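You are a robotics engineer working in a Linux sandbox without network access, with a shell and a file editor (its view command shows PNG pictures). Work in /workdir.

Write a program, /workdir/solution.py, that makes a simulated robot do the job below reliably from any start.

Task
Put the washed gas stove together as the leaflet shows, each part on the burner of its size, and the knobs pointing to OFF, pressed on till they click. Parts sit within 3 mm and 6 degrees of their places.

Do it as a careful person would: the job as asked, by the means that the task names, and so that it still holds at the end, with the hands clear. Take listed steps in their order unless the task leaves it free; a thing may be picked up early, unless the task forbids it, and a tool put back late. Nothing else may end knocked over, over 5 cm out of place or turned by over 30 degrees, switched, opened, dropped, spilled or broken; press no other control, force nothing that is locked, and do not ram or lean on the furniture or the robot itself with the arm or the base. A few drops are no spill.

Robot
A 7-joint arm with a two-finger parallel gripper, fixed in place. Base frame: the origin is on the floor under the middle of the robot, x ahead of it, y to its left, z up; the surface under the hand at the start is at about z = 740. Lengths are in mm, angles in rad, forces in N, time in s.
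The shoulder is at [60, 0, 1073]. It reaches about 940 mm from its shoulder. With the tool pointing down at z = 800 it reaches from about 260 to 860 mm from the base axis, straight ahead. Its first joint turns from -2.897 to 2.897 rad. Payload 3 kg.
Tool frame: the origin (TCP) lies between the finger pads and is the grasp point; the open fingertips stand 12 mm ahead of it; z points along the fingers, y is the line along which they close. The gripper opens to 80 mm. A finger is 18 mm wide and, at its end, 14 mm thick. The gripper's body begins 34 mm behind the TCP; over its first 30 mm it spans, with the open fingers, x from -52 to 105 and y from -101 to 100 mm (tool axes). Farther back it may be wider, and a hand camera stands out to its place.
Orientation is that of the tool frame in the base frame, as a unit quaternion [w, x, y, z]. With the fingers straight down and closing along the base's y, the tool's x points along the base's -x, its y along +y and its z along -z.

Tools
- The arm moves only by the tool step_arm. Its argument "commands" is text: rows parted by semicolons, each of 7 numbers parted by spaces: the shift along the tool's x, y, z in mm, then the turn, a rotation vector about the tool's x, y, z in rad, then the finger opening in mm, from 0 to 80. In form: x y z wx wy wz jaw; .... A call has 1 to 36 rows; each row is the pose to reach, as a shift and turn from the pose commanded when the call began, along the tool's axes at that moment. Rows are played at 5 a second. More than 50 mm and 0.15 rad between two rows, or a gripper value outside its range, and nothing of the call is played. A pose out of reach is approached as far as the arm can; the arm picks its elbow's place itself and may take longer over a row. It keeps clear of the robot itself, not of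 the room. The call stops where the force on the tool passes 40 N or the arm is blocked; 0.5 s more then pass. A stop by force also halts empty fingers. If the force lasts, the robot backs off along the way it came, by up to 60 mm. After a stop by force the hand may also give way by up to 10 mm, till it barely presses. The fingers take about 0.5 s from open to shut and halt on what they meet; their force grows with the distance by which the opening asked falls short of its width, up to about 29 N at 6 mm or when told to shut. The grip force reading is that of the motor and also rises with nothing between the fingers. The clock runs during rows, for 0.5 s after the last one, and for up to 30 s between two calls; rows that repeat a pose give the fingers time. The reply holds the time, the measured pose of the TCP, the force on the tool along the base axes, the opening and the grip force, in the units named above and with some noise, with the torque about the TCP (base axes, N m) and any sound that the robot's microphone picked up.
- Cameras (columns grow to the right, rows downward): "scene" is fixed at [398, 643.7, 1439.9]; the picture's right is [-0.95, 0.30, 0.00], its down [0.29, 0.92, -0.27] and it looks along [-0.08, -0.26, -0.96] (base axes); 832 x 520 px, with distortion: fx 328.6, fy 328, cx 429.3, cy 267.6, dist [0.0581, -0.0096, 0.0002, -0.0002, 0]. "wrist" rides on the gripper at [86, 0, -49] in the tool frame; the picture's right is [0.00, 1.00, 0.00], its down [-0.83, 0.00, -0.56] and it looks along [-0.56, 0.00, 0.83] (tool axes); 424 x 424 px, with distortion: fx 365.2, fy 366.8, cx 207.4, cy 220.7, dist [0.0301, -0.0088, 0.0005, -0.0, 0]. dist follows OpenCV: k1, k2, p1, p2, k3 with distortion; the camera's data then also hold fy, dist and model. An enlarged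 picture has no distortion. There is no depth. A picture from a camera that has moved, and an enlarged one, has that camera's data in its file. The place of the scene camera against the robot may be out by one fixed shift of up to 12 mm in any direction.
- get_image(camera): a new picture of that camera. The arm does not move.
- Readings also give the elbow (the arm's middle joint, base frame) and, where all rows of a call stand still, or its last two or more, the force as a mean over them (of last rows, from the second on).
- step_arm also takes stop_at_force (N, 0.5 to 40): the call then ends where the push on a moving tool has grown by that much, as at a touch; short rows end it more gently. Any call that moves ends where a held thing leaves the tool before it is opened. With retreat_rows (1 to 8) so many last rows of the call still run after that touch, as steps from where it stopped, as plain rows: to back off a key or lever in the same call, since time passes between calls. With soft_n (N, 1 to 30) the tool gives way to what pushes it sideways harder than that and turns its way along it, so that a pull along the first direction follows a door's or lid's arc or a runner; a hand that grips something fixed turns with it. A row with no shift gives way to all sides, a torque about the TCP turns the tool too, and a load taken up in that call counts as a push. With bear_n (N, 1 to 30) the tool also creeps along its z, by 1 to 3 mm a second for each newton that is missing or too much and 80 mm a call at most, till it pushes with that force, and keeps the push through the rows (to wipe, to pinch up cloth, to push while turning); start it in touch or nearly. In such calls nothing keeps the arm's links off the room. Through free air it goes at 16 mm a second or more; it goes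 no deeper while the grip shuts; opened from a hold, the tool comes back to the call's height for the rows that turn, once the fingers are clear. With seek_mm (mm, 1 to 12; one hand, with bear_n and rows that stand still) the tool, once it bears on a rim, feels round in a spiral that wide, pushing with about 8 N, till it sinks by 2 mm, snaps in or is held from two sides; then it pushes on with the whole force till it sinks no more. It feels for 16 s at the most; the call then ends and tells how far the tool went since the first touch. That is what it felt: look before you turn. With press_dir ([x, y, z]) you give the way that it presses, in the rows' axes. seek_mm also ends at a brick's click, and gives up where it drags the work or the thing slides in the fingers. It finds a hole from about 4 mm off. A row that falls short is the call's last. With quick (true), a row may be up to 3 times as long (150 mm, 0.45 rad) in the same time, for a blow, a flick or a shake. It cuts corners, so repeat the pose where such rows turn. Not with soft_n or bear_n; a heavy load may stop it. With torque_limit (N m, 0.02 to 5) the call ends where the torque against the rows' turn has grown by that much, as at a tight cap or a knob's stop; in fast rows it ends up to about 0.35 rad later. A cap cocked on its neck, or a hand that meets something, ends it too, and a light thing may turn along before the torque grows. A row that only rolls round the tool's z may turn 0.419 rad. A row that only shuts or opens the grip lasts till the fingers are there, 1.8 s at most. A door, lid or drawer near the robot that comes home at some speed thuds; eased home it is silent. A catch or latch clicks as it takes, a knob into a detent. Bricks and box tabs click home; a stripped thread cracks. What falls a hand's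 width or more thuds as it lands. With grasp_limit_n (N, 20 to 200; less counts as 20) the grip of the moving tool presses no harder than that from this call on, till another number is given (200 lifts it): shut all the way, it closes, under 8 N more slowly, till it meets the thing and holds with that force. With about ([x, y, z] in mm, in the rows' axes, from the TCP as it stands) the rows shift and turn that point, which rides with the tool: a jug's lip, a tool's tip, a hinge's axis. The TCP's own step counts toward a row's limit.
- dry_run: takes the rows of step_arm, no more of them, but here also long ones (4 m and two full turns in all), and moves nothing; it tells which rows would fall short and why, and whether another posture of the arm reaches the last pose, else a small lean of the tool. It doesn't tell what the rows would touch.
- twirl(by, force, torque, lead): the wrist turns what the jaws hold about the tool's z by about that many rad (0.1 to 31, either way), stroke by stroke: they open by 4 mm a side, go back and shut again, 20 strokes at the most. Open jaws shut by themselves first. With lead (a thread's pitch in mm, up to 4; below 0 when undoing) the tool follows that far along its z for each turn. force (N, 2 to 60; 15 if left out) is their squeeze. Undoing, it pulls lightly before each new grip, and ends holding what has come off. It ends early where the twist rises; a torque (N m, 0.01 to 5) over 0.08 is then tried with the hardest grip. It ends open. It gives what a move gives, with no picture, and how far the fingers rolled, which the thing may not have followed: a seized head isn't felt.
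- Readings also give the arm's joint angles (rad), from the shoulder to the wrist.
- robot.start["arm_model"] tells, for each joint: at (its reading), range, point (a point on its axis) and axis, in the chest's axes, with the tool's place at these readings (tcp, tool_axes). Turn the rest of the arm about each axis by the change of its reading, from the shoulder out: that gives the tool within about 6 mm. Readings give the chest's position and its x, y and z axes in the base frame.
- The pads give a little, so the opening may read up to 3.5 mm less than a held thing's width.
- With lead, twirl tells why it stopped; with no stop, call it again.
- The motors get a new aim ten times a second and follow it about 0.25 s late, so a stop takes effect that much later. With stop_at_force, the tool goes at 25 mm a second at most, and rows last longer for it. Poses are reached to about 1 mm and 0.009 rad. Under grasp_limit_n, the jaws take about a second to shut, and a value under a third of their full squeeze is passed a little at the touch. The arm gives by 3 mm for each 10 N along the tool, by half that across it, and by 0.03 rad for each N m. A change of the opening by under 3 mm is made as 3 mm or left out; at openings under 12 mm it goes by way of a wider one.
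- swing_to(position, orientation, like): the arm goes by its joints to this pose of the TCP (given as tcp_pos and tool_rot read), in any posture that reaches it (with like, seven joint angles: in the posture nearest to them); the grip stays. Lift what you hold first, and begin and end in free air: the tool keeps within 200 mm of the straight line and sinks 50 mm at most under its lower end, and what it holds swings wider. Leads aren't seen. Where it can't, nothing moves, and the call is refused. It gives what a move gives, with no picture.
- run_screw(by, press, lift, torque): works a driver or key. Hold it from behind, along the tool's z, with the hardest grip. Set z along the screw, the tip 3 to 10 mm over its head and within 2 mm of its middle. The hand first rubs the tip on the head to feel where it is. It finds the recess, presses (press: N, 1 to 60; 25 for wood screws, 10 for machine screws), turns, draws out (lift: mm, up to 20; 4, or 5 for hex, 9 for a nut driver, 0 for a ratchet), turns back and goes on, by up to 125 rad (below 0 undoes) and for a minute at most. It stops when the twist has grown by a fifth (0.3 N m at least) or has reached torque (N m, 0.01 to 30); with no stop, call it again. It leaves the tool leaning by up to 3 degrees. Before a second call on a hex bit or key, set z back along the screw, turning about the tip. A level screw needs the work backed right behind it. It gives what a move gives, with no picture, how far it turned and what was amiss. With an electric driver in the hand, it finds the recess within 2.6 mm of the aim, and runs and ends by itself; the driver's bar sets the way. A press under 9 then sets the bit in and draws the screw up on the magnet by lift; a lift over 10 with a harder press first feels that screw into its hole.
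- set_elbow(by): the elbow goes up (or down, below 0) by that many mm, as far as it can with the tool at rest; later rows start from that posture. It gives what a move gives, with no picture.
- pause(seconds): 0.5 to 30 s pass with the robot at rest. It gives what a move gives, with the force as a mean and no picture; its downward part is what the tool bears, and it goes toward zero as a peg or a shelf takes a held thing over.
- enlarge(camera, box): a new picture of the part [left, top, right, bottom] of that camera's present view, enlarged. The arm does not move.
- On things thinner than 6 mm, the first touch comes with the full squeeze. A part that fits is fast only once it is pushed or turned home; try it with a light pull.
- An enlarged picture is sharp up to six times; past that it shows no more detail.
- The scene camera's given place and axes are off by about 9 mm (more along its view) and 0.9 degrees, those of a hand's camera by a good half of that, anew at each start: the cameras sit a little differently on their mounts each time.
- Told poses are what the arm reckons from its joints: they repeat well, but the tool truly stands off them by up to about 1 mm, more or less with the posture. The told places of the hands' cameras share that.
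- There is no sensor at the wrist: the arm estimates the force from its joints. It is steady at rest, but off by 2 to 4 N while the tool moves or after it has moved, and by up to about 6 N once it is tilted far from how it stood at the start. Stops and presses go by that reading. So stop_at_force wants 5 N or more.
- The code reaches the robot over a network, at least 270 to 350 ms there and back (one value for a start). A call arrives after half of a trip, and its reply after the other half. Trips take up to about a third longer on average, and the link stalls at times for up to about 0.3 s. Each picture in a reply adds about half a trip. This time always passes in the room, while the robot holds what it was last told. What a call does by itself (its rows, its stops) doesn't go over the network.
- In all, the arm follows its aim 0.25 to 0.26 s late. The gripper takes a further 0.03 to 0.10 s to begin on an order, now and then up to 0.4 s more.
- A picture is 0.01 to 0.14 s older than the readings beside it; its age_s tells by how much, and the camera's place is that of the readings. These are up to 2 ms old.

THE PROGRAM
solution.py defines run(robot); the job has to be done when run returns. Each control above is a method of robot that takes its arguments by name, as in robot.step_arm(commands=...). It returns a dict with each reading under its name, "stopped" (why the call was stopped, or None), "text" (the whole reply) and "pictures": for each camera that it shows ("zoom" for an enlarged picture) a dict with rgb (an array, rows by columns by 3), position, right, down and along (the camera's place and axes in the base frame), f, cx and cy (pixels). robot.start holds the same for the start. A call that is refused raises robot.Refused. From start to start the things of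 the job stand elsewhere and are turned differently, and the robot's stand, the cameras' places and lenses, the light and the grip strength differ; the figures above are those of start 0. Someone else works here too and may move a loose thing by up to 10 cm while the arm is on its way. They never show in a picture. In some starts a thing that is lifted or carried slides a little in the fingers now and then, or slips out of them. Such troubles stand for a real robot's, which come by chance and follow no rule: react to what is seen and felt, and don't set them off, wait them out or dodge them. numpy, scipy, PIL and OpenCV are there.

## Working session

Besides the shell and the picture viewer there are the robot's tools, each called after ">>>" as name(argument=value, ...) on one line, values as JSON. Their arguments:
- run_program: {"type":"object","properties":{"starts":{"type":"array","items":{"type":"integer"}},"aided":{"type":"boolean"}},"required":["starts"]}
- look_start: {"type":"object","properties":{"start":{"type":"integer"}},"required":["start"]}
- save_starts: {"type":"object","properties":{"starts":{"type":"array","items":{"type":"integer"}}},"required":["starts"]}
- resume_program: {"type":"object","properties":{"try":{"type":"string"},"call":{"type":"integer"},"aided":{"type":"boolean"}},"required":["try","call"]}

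Start 0 reads:
t: 0.0
tcp_pos: [117.9, 364.4, 1033.3]
tool_rot: [0.0, 0.0, 1.0, 0.0]
ft_force: [0.0, 0.0, 0.0]
moment: [0.0, 0.0, 0.0]
width: 80.0
gripper_force: 0.1
joint angles: [1.375, -0.511, 0.037, 2.681, 0.023, 0.972, 1.396]
elbow: [41.0, -80.0, 1389.1]
chest position: [0.0, 0.2, 1072.9]
chest axes: [[1.0, 0.0002, 0.0], [-0.0002, 1.0, 0.0], [0.0, 0.0, 1.0]]
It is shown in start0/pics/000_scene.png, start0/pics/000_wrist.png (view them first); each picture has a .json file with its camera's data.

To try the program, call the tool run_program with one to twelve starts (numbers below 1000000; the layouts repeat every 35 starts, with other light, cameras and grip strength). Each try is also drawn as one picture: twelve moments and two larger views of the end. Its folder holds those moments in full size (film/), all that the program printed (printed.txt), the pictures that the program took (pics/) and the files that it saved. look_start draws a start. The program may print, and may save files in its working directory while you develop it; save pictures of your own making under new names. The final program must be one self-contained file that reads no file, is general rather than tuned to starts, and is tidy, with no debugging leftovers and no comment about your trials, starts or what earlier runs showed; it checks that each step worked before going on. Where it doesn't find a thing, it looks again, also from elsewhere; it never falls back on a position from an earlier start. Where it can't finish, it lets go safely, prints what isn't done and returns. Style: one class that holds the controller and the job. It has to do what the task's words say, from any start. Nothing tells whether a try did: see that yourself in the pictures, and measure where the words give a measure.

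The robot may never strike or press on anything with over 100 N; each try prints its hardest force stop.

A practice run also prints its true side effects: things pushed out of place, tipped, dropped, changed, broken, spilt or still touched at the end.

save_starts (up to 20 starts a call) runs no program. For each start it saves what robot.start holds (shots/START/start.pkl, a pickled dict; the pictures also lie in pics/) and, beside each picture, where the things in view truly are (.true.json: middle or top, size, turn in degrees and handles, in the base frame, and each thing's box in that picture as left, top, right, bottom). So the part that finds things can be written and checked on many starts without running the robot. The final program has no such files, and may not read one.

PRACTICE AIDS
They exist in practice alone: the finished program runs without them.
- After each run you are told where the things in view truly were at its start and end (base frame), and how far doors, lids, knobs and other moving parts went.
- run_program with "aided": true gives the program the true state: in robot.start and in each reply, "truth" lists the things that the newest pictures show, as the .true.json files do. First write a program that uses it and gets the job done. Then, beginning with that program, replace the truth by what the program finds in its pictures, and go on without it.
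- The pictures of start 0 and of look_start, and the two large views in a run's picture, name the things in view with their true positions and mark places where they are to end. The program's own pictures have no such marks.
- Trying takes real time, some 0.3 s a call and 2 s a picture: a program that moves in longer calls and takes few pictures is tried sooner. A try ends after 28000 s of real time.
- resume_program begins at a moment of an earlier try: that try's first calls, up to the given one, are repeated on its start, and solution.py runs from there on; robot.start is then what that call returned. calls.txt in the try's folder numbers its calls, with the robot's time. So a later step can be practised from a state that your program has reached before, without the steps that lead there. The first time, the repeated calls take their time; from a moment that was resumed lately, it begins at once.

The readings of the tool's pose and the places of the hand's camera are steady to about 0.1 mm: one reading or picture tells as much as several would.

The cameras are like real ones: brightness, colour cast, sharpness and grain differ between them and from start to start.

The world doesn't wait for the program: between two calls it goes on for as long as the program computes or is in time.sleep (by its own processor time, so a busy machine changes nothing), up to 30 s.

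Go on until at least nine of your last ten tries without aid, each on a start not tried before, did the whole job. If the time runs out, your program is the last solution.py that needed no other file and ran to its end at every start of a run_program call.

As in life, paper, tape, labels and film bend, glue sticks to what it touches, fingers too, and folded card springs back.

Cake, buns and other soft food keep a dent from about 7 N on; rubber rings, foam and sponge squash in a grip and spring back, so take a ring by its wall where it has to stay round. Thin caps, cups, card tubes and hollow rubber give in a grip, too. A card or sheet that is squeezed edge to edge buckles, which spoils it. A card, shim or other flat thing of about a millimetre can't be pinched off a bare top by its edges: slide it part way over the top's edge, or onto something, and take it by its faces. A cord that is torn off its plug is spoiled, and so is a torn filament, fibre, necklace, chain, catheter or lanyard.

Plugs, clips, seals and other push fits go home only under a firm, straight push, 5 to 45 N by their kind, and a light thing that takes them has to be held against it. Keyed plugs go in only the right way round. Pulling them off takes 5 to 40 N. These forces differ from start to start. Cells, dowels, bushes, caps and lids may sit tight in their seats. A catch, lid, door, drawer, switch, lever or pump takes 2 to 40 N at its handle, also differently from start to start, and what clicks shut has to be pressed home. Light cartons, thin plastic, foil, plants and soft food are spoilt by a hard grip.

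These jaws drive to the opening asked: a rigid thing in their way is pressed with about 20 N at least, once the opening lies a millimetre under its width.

```bash
cd /workdir; ls -laR . | head -50; cat start0/pics/*.json; nproc; free -g; python3 -c "import numpy, scipy, cv2, PIL; print(numpy.__version__, scipy.__version__, cv2.__version__, PIL.__version__)"
```

```text
.:
total 16
drwxr-xr-x  4 agent agent 4096 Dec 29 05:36 .
drwxr-xr-x 22 root  root  4096 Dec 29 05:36 ..
drwxr-xr-x  2 agent agent 4096 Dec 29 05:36 pics
drwxr-xr-x  3 agent agent 4096 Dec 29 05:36 start0

./pics:
total 8
drwxr-xr-x 2 agent agent 4096 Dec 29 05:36 .
drwxr-xr-x 4 agent agent 4096 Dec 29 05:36 ..

./start0:
total 12
drwxr-xr-x 3 agent agent 4096 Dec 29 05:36 .
drwxr-xr-x 4 agent agent 4096 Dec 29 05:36 ..
drwxr-xr-x 2 agent agent 4096 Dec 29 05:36 pics

./start0/pics:
total 852
drwxr-xr-x 2 agent agent   4096 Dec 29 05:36 .
drwxr-xr-x 3 agent agent   4096 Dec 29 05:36 ..
-rw-r--r-- 1 agent agent    273 Jan  1  1970 000_scene.json
-rw-r--r-- 1 agent agent 637585 Jan  1  1970 000_scene.png
-rw-r--r-- 1 agent agent    265 Jan  1  1970 000_wrist.json
-rw-r--r-- 1 agent agent 215895 Jan  1  1970 000_wrist.png
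{"position": [398.0, 643.7, 1439.9], "right": [-0.9536, 0.301, 0.0], "down": [0.2901, 0.9189, -0.2674], "along": [-0.0805, -0.255, -0.9636], "f": 328.6, "cx": 429.3, "cy": 267.6, "fy": 328.0, "dist": [0.0581, -0.0096, 0.0002, -0.0002, 0], "model": "radial", "age_s": 0.082}{"position": [32.0, 364.5, 1083.0], "right": [0.0, 1.0, 0.0002], "down": [0.8268, -0.0002, 0.5626], "along": [0.5626, 0.0002, -0.8268], "f": 365.2, "cx": 207.4, "cy": 220.7, "fy": 366.8, "dist": [0.0301, -0.0088, 0.0005, -0.0, 0], "model": "radial", "age_s": 0.037}2
               total        used        free      shared  buff/cache   available
Mem:               3           0           3           0           0           3
Swap:              0           0           0
2.3.5 1.16.1 4.12.0 12.3.0
```

View /workdir/start0/pics/000_scene.png

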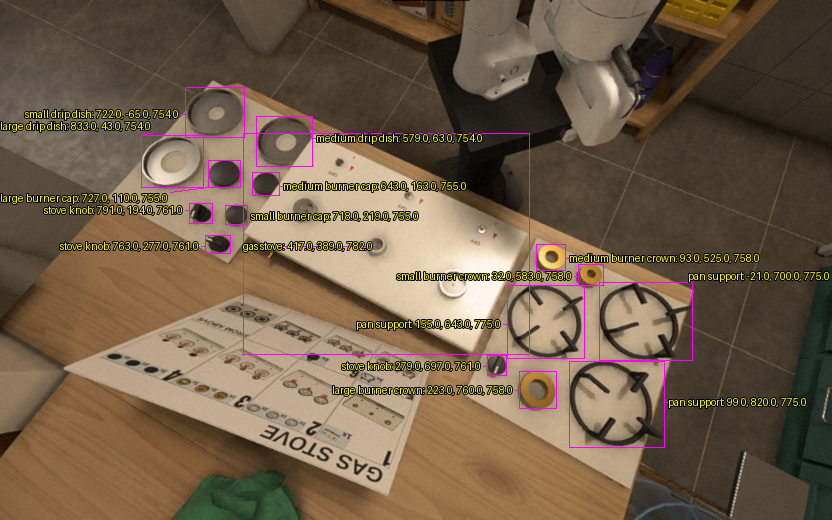

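View /workdir/start0/pics/000_wrist.png

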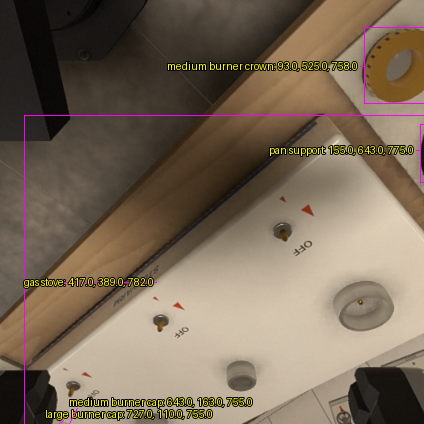

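>>> save_starts(starts=[0,1,2,3,4,5,6,7,8,9,10,11,12,13,14,15,16,17,18,19])

```text
shots/0: start.pkl, pics/000_scene.true.json, pics/000_wrist.true.json
shots/1: start.pkl, pics/000_scene.true.json, pics/000_wrist.true.json
shots/2: start.pkl, pics/000_scene.true.json, pics/000_wrist.true.json
shots/3: start.pkl, pics/000_scene.true.json, pics/000_wrist.true.json
shots/4: start.pkl, pics/000_scene.true.json, pics/000_wrist.true.json
shots/5: start.pkl, pics/000_scene.true.json, pics/000_wrist.true.json
shots/6: start.pkl, pics/000_scene.true.json, pics/000_wrist.true.json
shots/7: start.pkl, pics/000_scene.true.json, pics/000_wrist.true.json
shots/8: start.pkl, pics/000_scene.true.json, pics/000_wrist.true.json
shots/9: start.pkl, pics/000_scene.true.json, pics/000_wrist.true.json
shots/10: start.pkl, pics/000_scene.true.json, pics/000_wrist.true.json
shots/11: start.pkl, pics/000_scene.true.json, pics/000_wrist.true.json
shots/12: start.pkl, pics/000_scene.true.json, pics/000_wrist.true.json
shots/13: start.pkl, pics/000_scene.true.json, pics/000_wrist.true.json
shots/14: start.pkl, pics/000_scene.true.json, pics/000_wrist.true.json
shots/15: start.pkl, pics/000_scene.true.json, pics/000_wrist.true.json
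shots/16: start.pkl, pics/000_scene.true.json, pics/000_wrist.true.json
shots/17: start.pkl, pics/000_scene.true.json, pics/000_wrist.true.json
shots/18: start.pkl, pics/000_scene.true.json, pics/000_wrist.true.json
shots/19: start.pkl, pics/000_scene.true.json, pics/000_wrist.true.json
```

>>> look_start(start=1)

```text
t: 0.0
tcp_pos: [453.2, 93.4, 1087.9]
tool_rot: [0.001, 0.0, 1.0, 0.0]
ft_force: [0.0, 0.0, 0.0]
moment: [0.0, 0.0, 0.0]
width: 79.9
gripper_force: 0.1
joint angles: [0.201, -0.454, 0.03, 2.489, 0.016, 1.105, 0.222]
elbow: [-4.2, -9.8, 1392.8]
chest position: [-0.1, -0.1, 1073.0]
chest axes: [[1.0, 0.0, 0.0], [0.0, 1.0, 0.0], [0.0, 0.0, 1.0]]
pictures: runs/002_start1/pics/000_scene.png, runs/002_start1/pics/000_wrist.png
```

```bash
cd /workdir; ls -R shots/0; cat shots/0/pics/000_scene.true.json; echo; python3 -c "
import pickle
d=pickle.load(open('shots/0/start.pkl','rb'))
for k,v in d.items():
    if k=='pictures':
        for c,p in v.items():
            print(c,{a:(b if a!='rgb' else b.shape) for a,b in p.items()})
    else: print(k,v)
"
```

```text
shots/0:
pics
start.pkl

shots/0/pics:
000_scene.json
000_scene.png
000_scene.true.json
000_wrist.json
000_wrist.png
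000_wrist.true.json
{"time_s": 0.0, "things": [{"name": "gas stove", "centre": [417.0, 389.0, 782.0], "size": [520.0, 288.0, 84.0], "yaw": -45.0, "tilt": 0, "foot_top_z": [740.0, 824.0], "box": [243, 133, 529, 354]}, {"name": "large drip dish", "centre": [833.0, 43.0, 754.0], "size": [127.0, 121.0, 12.0], "yaw": -46.0, "tilt": 0, "foot_top_z": [748.0, 760.0], "box": [141, 135, 203, 187]}, {"name": "large burner crown", "centre": [223.0, 760.0, 758.0], "size": [64.0, 61.0, 20.0], "yaw": -45.0, "tilt": 0, "foot_top_z": [748.0, 768.0], "box": [519, 371, 556, 408]}, {"name": "large burner cap", "centre": [727.0, 110.0, 755.0], "size": [66.0, 66.0, 15.0], "yaw": -46.0, "tilt": 0, "foot_top_z": [748.0, 763.0], "box": [208, 160, 240, 187]}, {"name": "pan support", "centre": [-21.0, 700.0, 775.0], "size": [146.0, 146.0, 54.0], "yaw": -45.0, "tilt": 0, "foot_top_z": [748.0, 802.0], "box": [599, 282, 692, 360]}, {"name": "small drip dish", "centre": [722.0, -65.0, 754.0], "size": [127.0, 121.0, 12.0], "yaw": -46.0, "tilt": 0, "foot_top_z": [748.0, 760.0], "box": [185, 87, 244, 137]}, {"name": "small burner crown", "centre": [32.0, 583.0, 758.0], "size": [44.0, 42.0, 20.0], "yaw": -45.0, "tilt": 0, "foot_top_z": [748.0, 768.0], "box": [578, 264, 603, 285]}, {"name": "small burner cap", "centre": [718.0, 219.0, 755.0], "size": [46.0, 46.0, 15.0], "yaw": -46.0, "tilt": 0, "foot_top_z": [748.0, 763.0], "box": [225, 205, 247, 224]}, {"name": "pan support", "centre": [155.0, 643.0, 775.0], "size": [146.0, 146.0, 54.0], "yaw": -30.0, "tilt": 0, "foot_top_z": [748.0, 802.0], "box": [507, 285, 584, 358]}, {"name": "medium drip dish", "centre": [579.0, 63.0, 754.0], "size": [127.0, 121.0, 12.0], "yaw": -50.0, "tilt": 0, "foot_top_z": [748.0, 760.0], "box": [256, 116, 312, 166]}, {"name": "medium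 burner crown", "centre": [93.0, 525.0, 758.0], "size": [54.0, 51.0, 20.0], "yaw": -45.0, "tilt": 0, "foot_top_z": [748.0, 768.0], "box": [536, 244, 565, 270]}, {"name": "medium burner cap", "centre": [643.0, 163.0, 755.0], "size": [56.0, 56.0, 15.0], "yaw": 121.0, "tilt": 0, "foot_top_z": [748.0, 763.0], "box": [252, 172, 279, 195]}, {"name": "pan support", "centre": [99.0, 820.0, 775.0], "size": [146.0, 146.0, 54.0], "yaw": -15.0, "tilt": 0, "foot_top_z": [748.0, 802.0], "box": [569, 361, 664, 447]}, {"name": "stove knob", "centre": [279.0, 697.0, 761.0], "size": [36.0, 36.0, 27.0], "yaw": -45.0, "tilt": 0, "foot_top_z": [748.0, 775.0], "box": [487, 355, 506, 375]}, {"name": "stove knob", "centre": [763.0, 277.0, 761.0], "size": [36.0, 36.0, 27.0], "yaw": -127.0, "tilt": 0, "foot_top_z": [748.0, 775.0], "box": [205, 235, 230, 253]}, {"name": "stove knob", "centre": [791.0, 194.0, 761.0], "size": [36.0, 36.0, 27.0], "yaw": -26.0, "tilt": 0, "foot_top_z": [748.0, 775.0], "box": [189, 203, 212, 223]}]}
stopped None
text t: 0.0
tcp_pos: [117.9, 364.4, 1033.3]
tool_rot: [0.0, 0.0, 1.0, 0.0]
ft_force: [0.0, 0.0, 0.0]
moment: [0.0, 0.0, 0.0]
width: 80.0
gripper_force: 0.1
joint angles: [1.375, -0.511, 0.037, 2.681, 0.023, 0.972, 1.396]
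elbow: [41.0, -80.0, 1389.1]
chest position: [0.0, 0.2, 1072.9]
chest axes: [[1.0, 0.0002, 0.0], [-0.0002, 1.0, 0.0], [0.0, 0.0, 1.0]]
t 0.0
tcp_pos [117.9, 364.4, 1033.3]
tool_rot [0.0, 0.0, 1.0, 0.0]
ft_force [0.0, 0.0, 0.0]
moment [0.0, 0.0, 0.0]
width 80.0
gripper_force 0.1
joint angles [1.375, -0.511, 0.037, 2.681, 0.023, 0.972, 1.396]
elbow [41.0, -80.0, 1389.1]
chest position [0.0, 0.2, 1072.9]
chest axes [[1.0, 0.0002, 0.0], [-0.0002, 1.0, 0.0], [0.0, 0.0, 1.0]]
scene {'position': array([ 398. ,  643.7, 1439.9]), 'right': array([-0.9536,  0.301 ,  0.    ]), 'down': array([ 0.2901,  0.9189, -0.2674]), 'along': array([-0.0805, -0.255 , -0.9636]), 'f': 328.6, 'cx': 429.3, 'cy': 267.6, 'fy': 328.0, 'dist': array([ 0.0581, -0.0096,  0.0002, -0.0002,  0.    ]), 'model': 'radial', 'age_s': 0.082, 'rgb': (520, 832, 3)}
wrist {'position': array([  32. ,  364.5, 1083. ]), 'right': array([0.e+00, 1.e+00, 2.e-04]), 'down': array([ 8.268e-01, -2.000e-04,  5.626e-01]), 'along': array([ 5.626e-01,  2.000e-04, -8.268e-01]), 'f': 365.2, 'cx': 207.4, 'cy': 220.7, 'fy': 366.8, 'dist': array([ 0.0301, -0.0088,  0.0005, -0.    ,  0.    ]), 'model': 'radial', 'age_s': 0.037, 'rgb': (424, 424, 3)}
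arm_model {'at': [1.37584, -0.51103, 0.03683, 2.68117, 0.02199, 0.97145, 1.39591], 'range': [[-2.86234, 2.86234], [-1.72788, 1.72788], [-2.86234, 2.86234], [0.10472, 3.03687], [-2.86234, 2.86234], [-0.57596, 3.12414], [-3.64774, 2.07694]], 'point': [[60.0, 0.0, 0.0], [60.0, 0.0, 0.0], [30.1, -151.6, 275.6], [41.0, -80.5, 316.0], [102.6, 277.8, 167.4], [102.6, 277.8, 167.4], [117.9, 364.5, 60.3]], 'axis': [[0.0, 0.0, 1.0], [-0.9811, 0.1937, 0.0], [-0.0947, -0.4798, 0.8723], [-0.9866, 0.1621, -0.018], [0.1438, 0.8129, -0.5643], [-0.9847, 0.1743, 0.0001], [-0.0001, -0.0002, -1.0]], 'slides': [False, False, False, False, False, False, False], 'tcp': [117.9, 364.5, -39.7], 'tool_axes': [[-1.0, 0.0003, 0.0001], [0.0003, 1.0, -0.0002], [-0.0001, -0.0002, -1.0]]}
```

View /workdir/runs/002_start1/pics/000_scene.png

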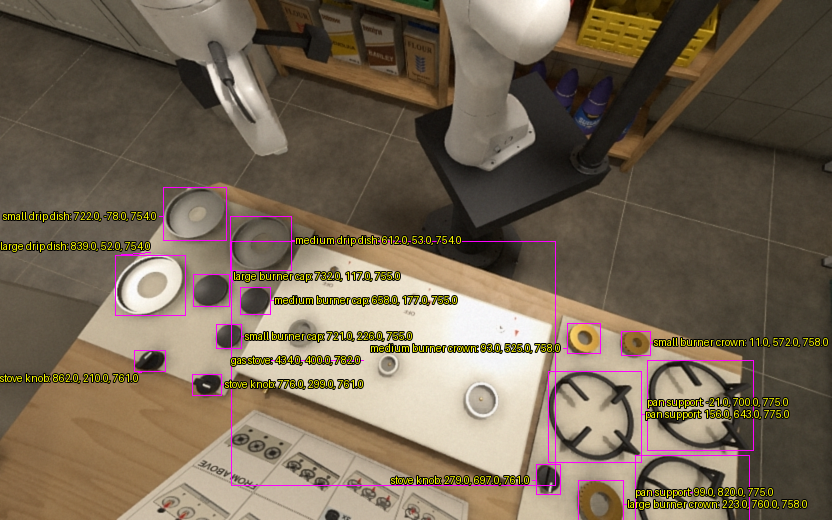

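>>> save_starts(starts=[20,21,22,23,24,25,26,27,28,29,30,31,32,33,34])

```text
shots/20: start.pkl, pics/000_scene.true.json, pics/000_wrist.true.json
shots/21: start.pkl, pics/000_scene.true.json, pics/000_wrist.true.json
shots/22: start.pkl, pics/000_scene.true.json, pics/000_wrist.true.json
shots/23: start.pkl, pics/000_scene.true.json, pics/000_wrist.true.json
shots/24: start.pkl, pics/000_scene.true.json, pics/000_wrist.true.json
shots/25: start.pkl, pics/000_scene.true.json, pics/000_wrist.true.json
shots/26: start.pkl, pics/000_scene.true.json, pics/000_wrist.true.json
shots/27: start.pkl, pics/000_scene.true.json, pics/000_wrist.true.json
shots/28: start.pkl, pics/000_scene.true.json, pics/000_wrist.true.json
shots/29: start.pkl, pics/000_scene.true.json, pics/000_wrist.true.json
shots/30: start.pkl, pics/000_scene.true.json, pics/000_wrist.true.json
shots/31: start.pkl, pics/000_scene.true.json, pics/000_wrist.true.json
shots/32: start.pkl, pics/000_scene.true.json, pics/000_wrist.true.json
shots/33: start.pkl, pics/000_scene.true.json, pics/000_wrist.true.json
shots/34: start.pkl, pics/000_scene.true.json, pics/000_wrist.true.json
```

```bash
cd /workdir; mkdir -p tmp; cat > tmp/mont.py <<'E'
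import pickle, numpy as np, cv2, json
for g in range(0,35,6):
    ims=[]
    for s in range(g,min(g+6,35)):
        d=pickle.load(open(f'shots/{s}/start.pkl','rb'))
        im=d['scene']['rgb'].copy() if 'scene' in d else d['pictures']['scene']['rgb'].copy()
        cv2.putText(im,str(s),(10,30),0,1,(255,0,0),2)
        ims.append(im)
    while len(ims)<6: ims.append(np.zeros_like(ims[0]))
    m=np.vstack([np.hstack(ims[i:i+2]) for i in (0,2,4)])
    cv2.imwrite(f'tmp/m{g}.png',m[...,::-1])
for s in range(35):
    d=pickle.load(open(f'shots/{s}/start.pkl','rb'))
    t=json.load(open(f'shots/{s}/pics/000_scene.true.json'))['things']
    p=d['pictures']['scene']
    st=[x for x in t if x['name']=='gas stove'][0]
    print(s,len(t),st['centre'],st['size'],st['yaw'],d['tcp_pos'],d['tool_rot'],p['position'],p['f'],p['rgb'].shape, d['pictures']['wrist']['f'])
print(d.keys())
E
python3 tmp/mont.py
```

```text
0 16 [417.0, 389.0, 782.0] [520.0, 288.0, 84.0] -45.0 [117.9, 364.4, 1033.3] [0.0, 0.0, 1.0, 0.0] [ 398.   643.7 1439.9] 328.6 (520, 832, 3) 365.2
1 16 [434.0, 400.0, 782.0] [520.0, 288.0, 84.0] -44.0 [453.2, 93.4, 1087.9] [0.001, 0.0, 1.0, 0.0] [ 396.4  492.3 1440.5] 339.3 (520, 832, 3) 365.2
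2 16 [417.0, 318.0, 782.0] [520.0, 288.0, 84.0] -45.0 [395.3, 241.2, 1044.7] [0.0, -0.001, 1.0, 0.0] [ 391.9  641.4 1442. ] 354.2 (520, 832, 3) 365.2
3 16 [413.0, 308.0, 782.0] [520.0, 288.0, 84.0] -44.0 [151.4, 393.0, 1061.3] [0.0, 0.001, 1.0, 0.0] [ 217.3  641.2 1440.8] 346.6 (520, 832, 3) 365.2
4 16 [417.0, 318.0, 782.0] [520.0, 288.0, 84.0] -45.0 [158.8, 383.3, 1021.1] [0.0, -0.001, 1.0, 0.0] [ 398.8  495.  1439.5] 364.4 (520, 832, 3) 365.2
5 16 [417.0, 318.0, 782.0] [520.0, 288.0, 84.0] -45.0 [234.6, 450.7, 1029.7] [0.0, -0.001, 1.0, 0.002] [ 408.9 -483.1 1449. ] 403.6 (520, 832, 3) 365.2
6 16 [452.0, 283.0, 782.0] [520.0, 288.0, 84.0] -45.0 [464.6, 189.7, 1049.6] [0.001, 0.0, 1.0, 0.001] [ 393.5 -484.9 1445.2] 316.3 (520, 832, 3) 365.2
7 16 [470.0, -70.0, 782.0] [520.0, 288.0, 84.0] -90.0 [374.6, -22.6, 1073.2] [0.0, 0.0, 1.0, 0.0] [  50.4 -491.  1440.6] 280.4 (520, 832, 3) 365.2
8 16 [411.0, 305.0, 782.0] [520.0, 288.0, 84.0] -45.0 [458.5, 15.3, 1043.3] [0.0, 0.0, 1.0, 0.0] [ 219.8  496.2 1439.3] 275.6 (520, 832, 3) 365.2
9 16 [488.0, 78.0, 782.0] [520.0, 288.0, 84.0] -90.0 [479.0, 76.5, 1053.5] [0.0, 0.0, 1.0, 0.0] [ 235.2 -493.9 1285.2] 275.6 (520, 832, 3) 365.2
10 16 [401.0, 370.0, 782.0] [520.0, 288.0, 84.0] -45.0 [467.8, -33.2, 1015.8] [0.0, 0.0, 1.0, 0.0] [ 395.2  639.2 1442. ] 363.5 (520, 832, 3) 365.2
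11 16 [417.0, 318.0, 782.0] [520.0, 288.0, 84.0] -45.0 [170.1, 494.0, 1016.2] [0.0, 0.0, 1.0, 0.0] [ 396.2 -483.7 1445.5] 356.7 (520, 832, 3) 365.2
12 16 [417.0, 389.0, 782.0] [520.0, 288.0, 84.0] -45.0 [412.4, 255.3, 1045.7] [-0.001, 0.0, 1.0, 0.0] [ 396.2  641.1 1440.9] 434.0 (520, 832, 3) 365.2
13 16 [470.0, -170.0, 782.0] [520.0, 288.0, 84.0] -90.0 [220.7, -308.9, 1117.9] [0.0, 0.001, 1.0, 0.0] [ 402.3 -495.8 1439.4] 275.6 (520, 832, 3) 365.2
14 16 [470.0, 80.0, 782.0] [520.0, 288.0, 84.0] -90.0 [420.3, 79.1, 1040.7] [0.0, 0.0, 1.0, 0.0] [  66.2 -496.2 1445.4] 300.7 (520, 832, 3) 365.2
15 16 [470.0, 80.0, 782.0] [520.0, 288.0, 84.0] -90.0 [339.5, 377.9, 1080.2] [0.0, 0.0, 1.0, 0.0] [ 236.5 -640.2 1448.1] 300.7 (520, 832, 3) 365.2
16 16 [453.0, 283.0, 782.0] [520.0, 288.0, 84.0] -45.0 [382.0, 299.2, 1040.1] [0.0, 0.0, 1.0, 0.0] [ 401.5  642.9 1440.1] 329.3 (520, 832, 3) 365.2
17 16 [417.0, 318.0, 782.0] [520.0, 288.0, 84.0] -45.0 [303.2, 470.6, 1117.9] [0.0, 0.0, 1.0, 0.0] [ 402.7 -481.1 1448. ] 407.7 (520, 832, 3) 365.2
18 16 [536.0, 293.0, 782.0] [520.0, 288.0, 84.0] -45.0 [420.5, -113.4, 1012.2] [-0.001, -0.001, 1.0, 0.0] [ 396.1  637.9 1442.5] 312.9 (520, 832, 3) 365.2
19 16 [417.0, 389.0, 782.0] [520.0, 288.0, 84.0] -45.0 [176.4, 335.6, 1120.1] [0.0, 0.0, 1.0, 0.0] [ 396.2  494.8 1439.8] 340.3 (520, 832, 3) 365.2
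20 16 [417.0, 318.0, 782.0] [520.0, 288.0, 84.0] -45.0 [361.9, 426.9, 1036.7] [0.0, 0.001, 1.0, 0.0] [ 393.1  494.8 1440.5] 342.9 (520, 832, 3) 365.2
21 16 [401.0, 371.0, 782.0] [520.0, 288.0, 84.0] -45.0 [505.5, 123.2, 1016.1] [0.0, -0.001, 1.0, 0.0] [ 396.9  493.5 1440.1] 343.4 (520, 832, 3) 365.2
22 16 [470.0, -170.0, 782.0] [520.0, 288.0, 84.0] -90.0 [236.4, -367.8, 1010.7] [0.0, 0.0, 1.0, 0.0] [ 391.9 -641.7 1441.9] 326.4 (520, 832, 3) 365.2
23 16 [417.0, 318.0, 782.0] [520.0, 288.0, 84.0] -45.0 [65.3, 385.2, 1030.7] [0.0, 0.0, 1.0, 0.0] [ 389.8  642.8 1442.3] 292.8 (520, 832, 3) 365.2
24 16 [470.0, -70.0, 782.0] [520.0, 288.0, 84.0] -90.0 [469.9, -165.4, 1027.2] [-0.001, 0.001, 1.0, 0.001] [ 224.6  636.1 1443.8] 317.7 (520, 832, 3) 365.2
25 16 [439.0, 336.0, 782.0] [520.0, 288.0, 84.0] -45.0 [84.2, 372.9, 1030.0] [0.0, 0.0, 1.0, -0.001] [ 395.6  497.1 1439.6] 344.7 (520, 832, 3) 365.2
26 16 [417.0, 389.0, 782.0] [520.0, 288.0, 84.0] -45.0 [480.3, 135.2, 1019.1] [0.001, 0.0, 1.0, 0.0] [ 411.8 -485.5 1447.4] 296.1 (520, 832, 3) 365.2
27 16 [488.0, 318.0, 782.0] [520.0, 288.0, 84.0] -45.0 [410.1, 258.9, 1053.2] [0.0, 0.0, 1.0, 0.0] [ 397.3  641.  1440.9] 364.2 (520, 832, 3) 365.2
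28 16 [470.0, 80.0, 782.0] [520.0, 288.0, 84.0] -90.0 [493.5, -157.6, 1082.5] [0.0, 0.0, 1.0, 0.0] [ 393.6  638.9 1442.5] 313.8 (520, 832, 3) 365.2
29 16 [470.0, 80.0, 782.0] [520.0, 288.0, 84.0] -90.0 [509.4, 39.2, 1112.8] [0.0, 0.001, 1.0, 0.0] [  55.8  489.3 1442.2] 279.0 (520, 832, 3) 365.2
30 16 [417.0, 389.0, 782.0] [520.0, 288.0, 84.0] -45.0 [47.2, 399.1, 1055.9] [0.0, 0.0, 1.0, 0.0] [ 412.8 -483.8 1450. ] 275.6 (520, 832, 3) 365.2
31 16 [520.0, 30.0, 782.0] [520.0, 288.0, 84.0] -90.0 [445.9, 334.0, 1050.5] [0.0, 0.0, 1.0, 0.0] [  55.1  488.2 1442.6] 322.0 (520, 832, 3) 365.2
32 16 [417.0, 389.0, 782.0] [520.0, 288.0, 84.0] -45.0 [491.9, 64.2, 1017.4] [0.0, 0.0, 1.0, 0.0] [ 396.   640.8 1441.1] 369.9 (520, 832, 3) 365.2
33 16 [488.0, 247.0, 782.0] [520.0, 288.0, 84.0] -45.0 [459.5, 222.7, 1056.0] [-0.001, 0.0, 1.0, -0.001] [ 410.4 -484.  1448. ] 313.0 (520, 832, 3) 365.2
34 16 [427.0, 392.0, 782.0] [520.0, 288.0, 84.0] -45.0 [480.3, 3.1, 1027.1] [0.0, -0.001, 1.0, -0.001] [ 398.3  640.1 1441.2] 293.0 (520, 832, 3) 365.2
dict_keys(['stopped', 'text', 't', 'tcp_pos', 'tool_rot', 'ft_force', 'moment', 'width', 'gripper_force', 'joint angles', 'elbow', 'chest position', 'chest axes', 'pictures', 'arm_model'])
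```

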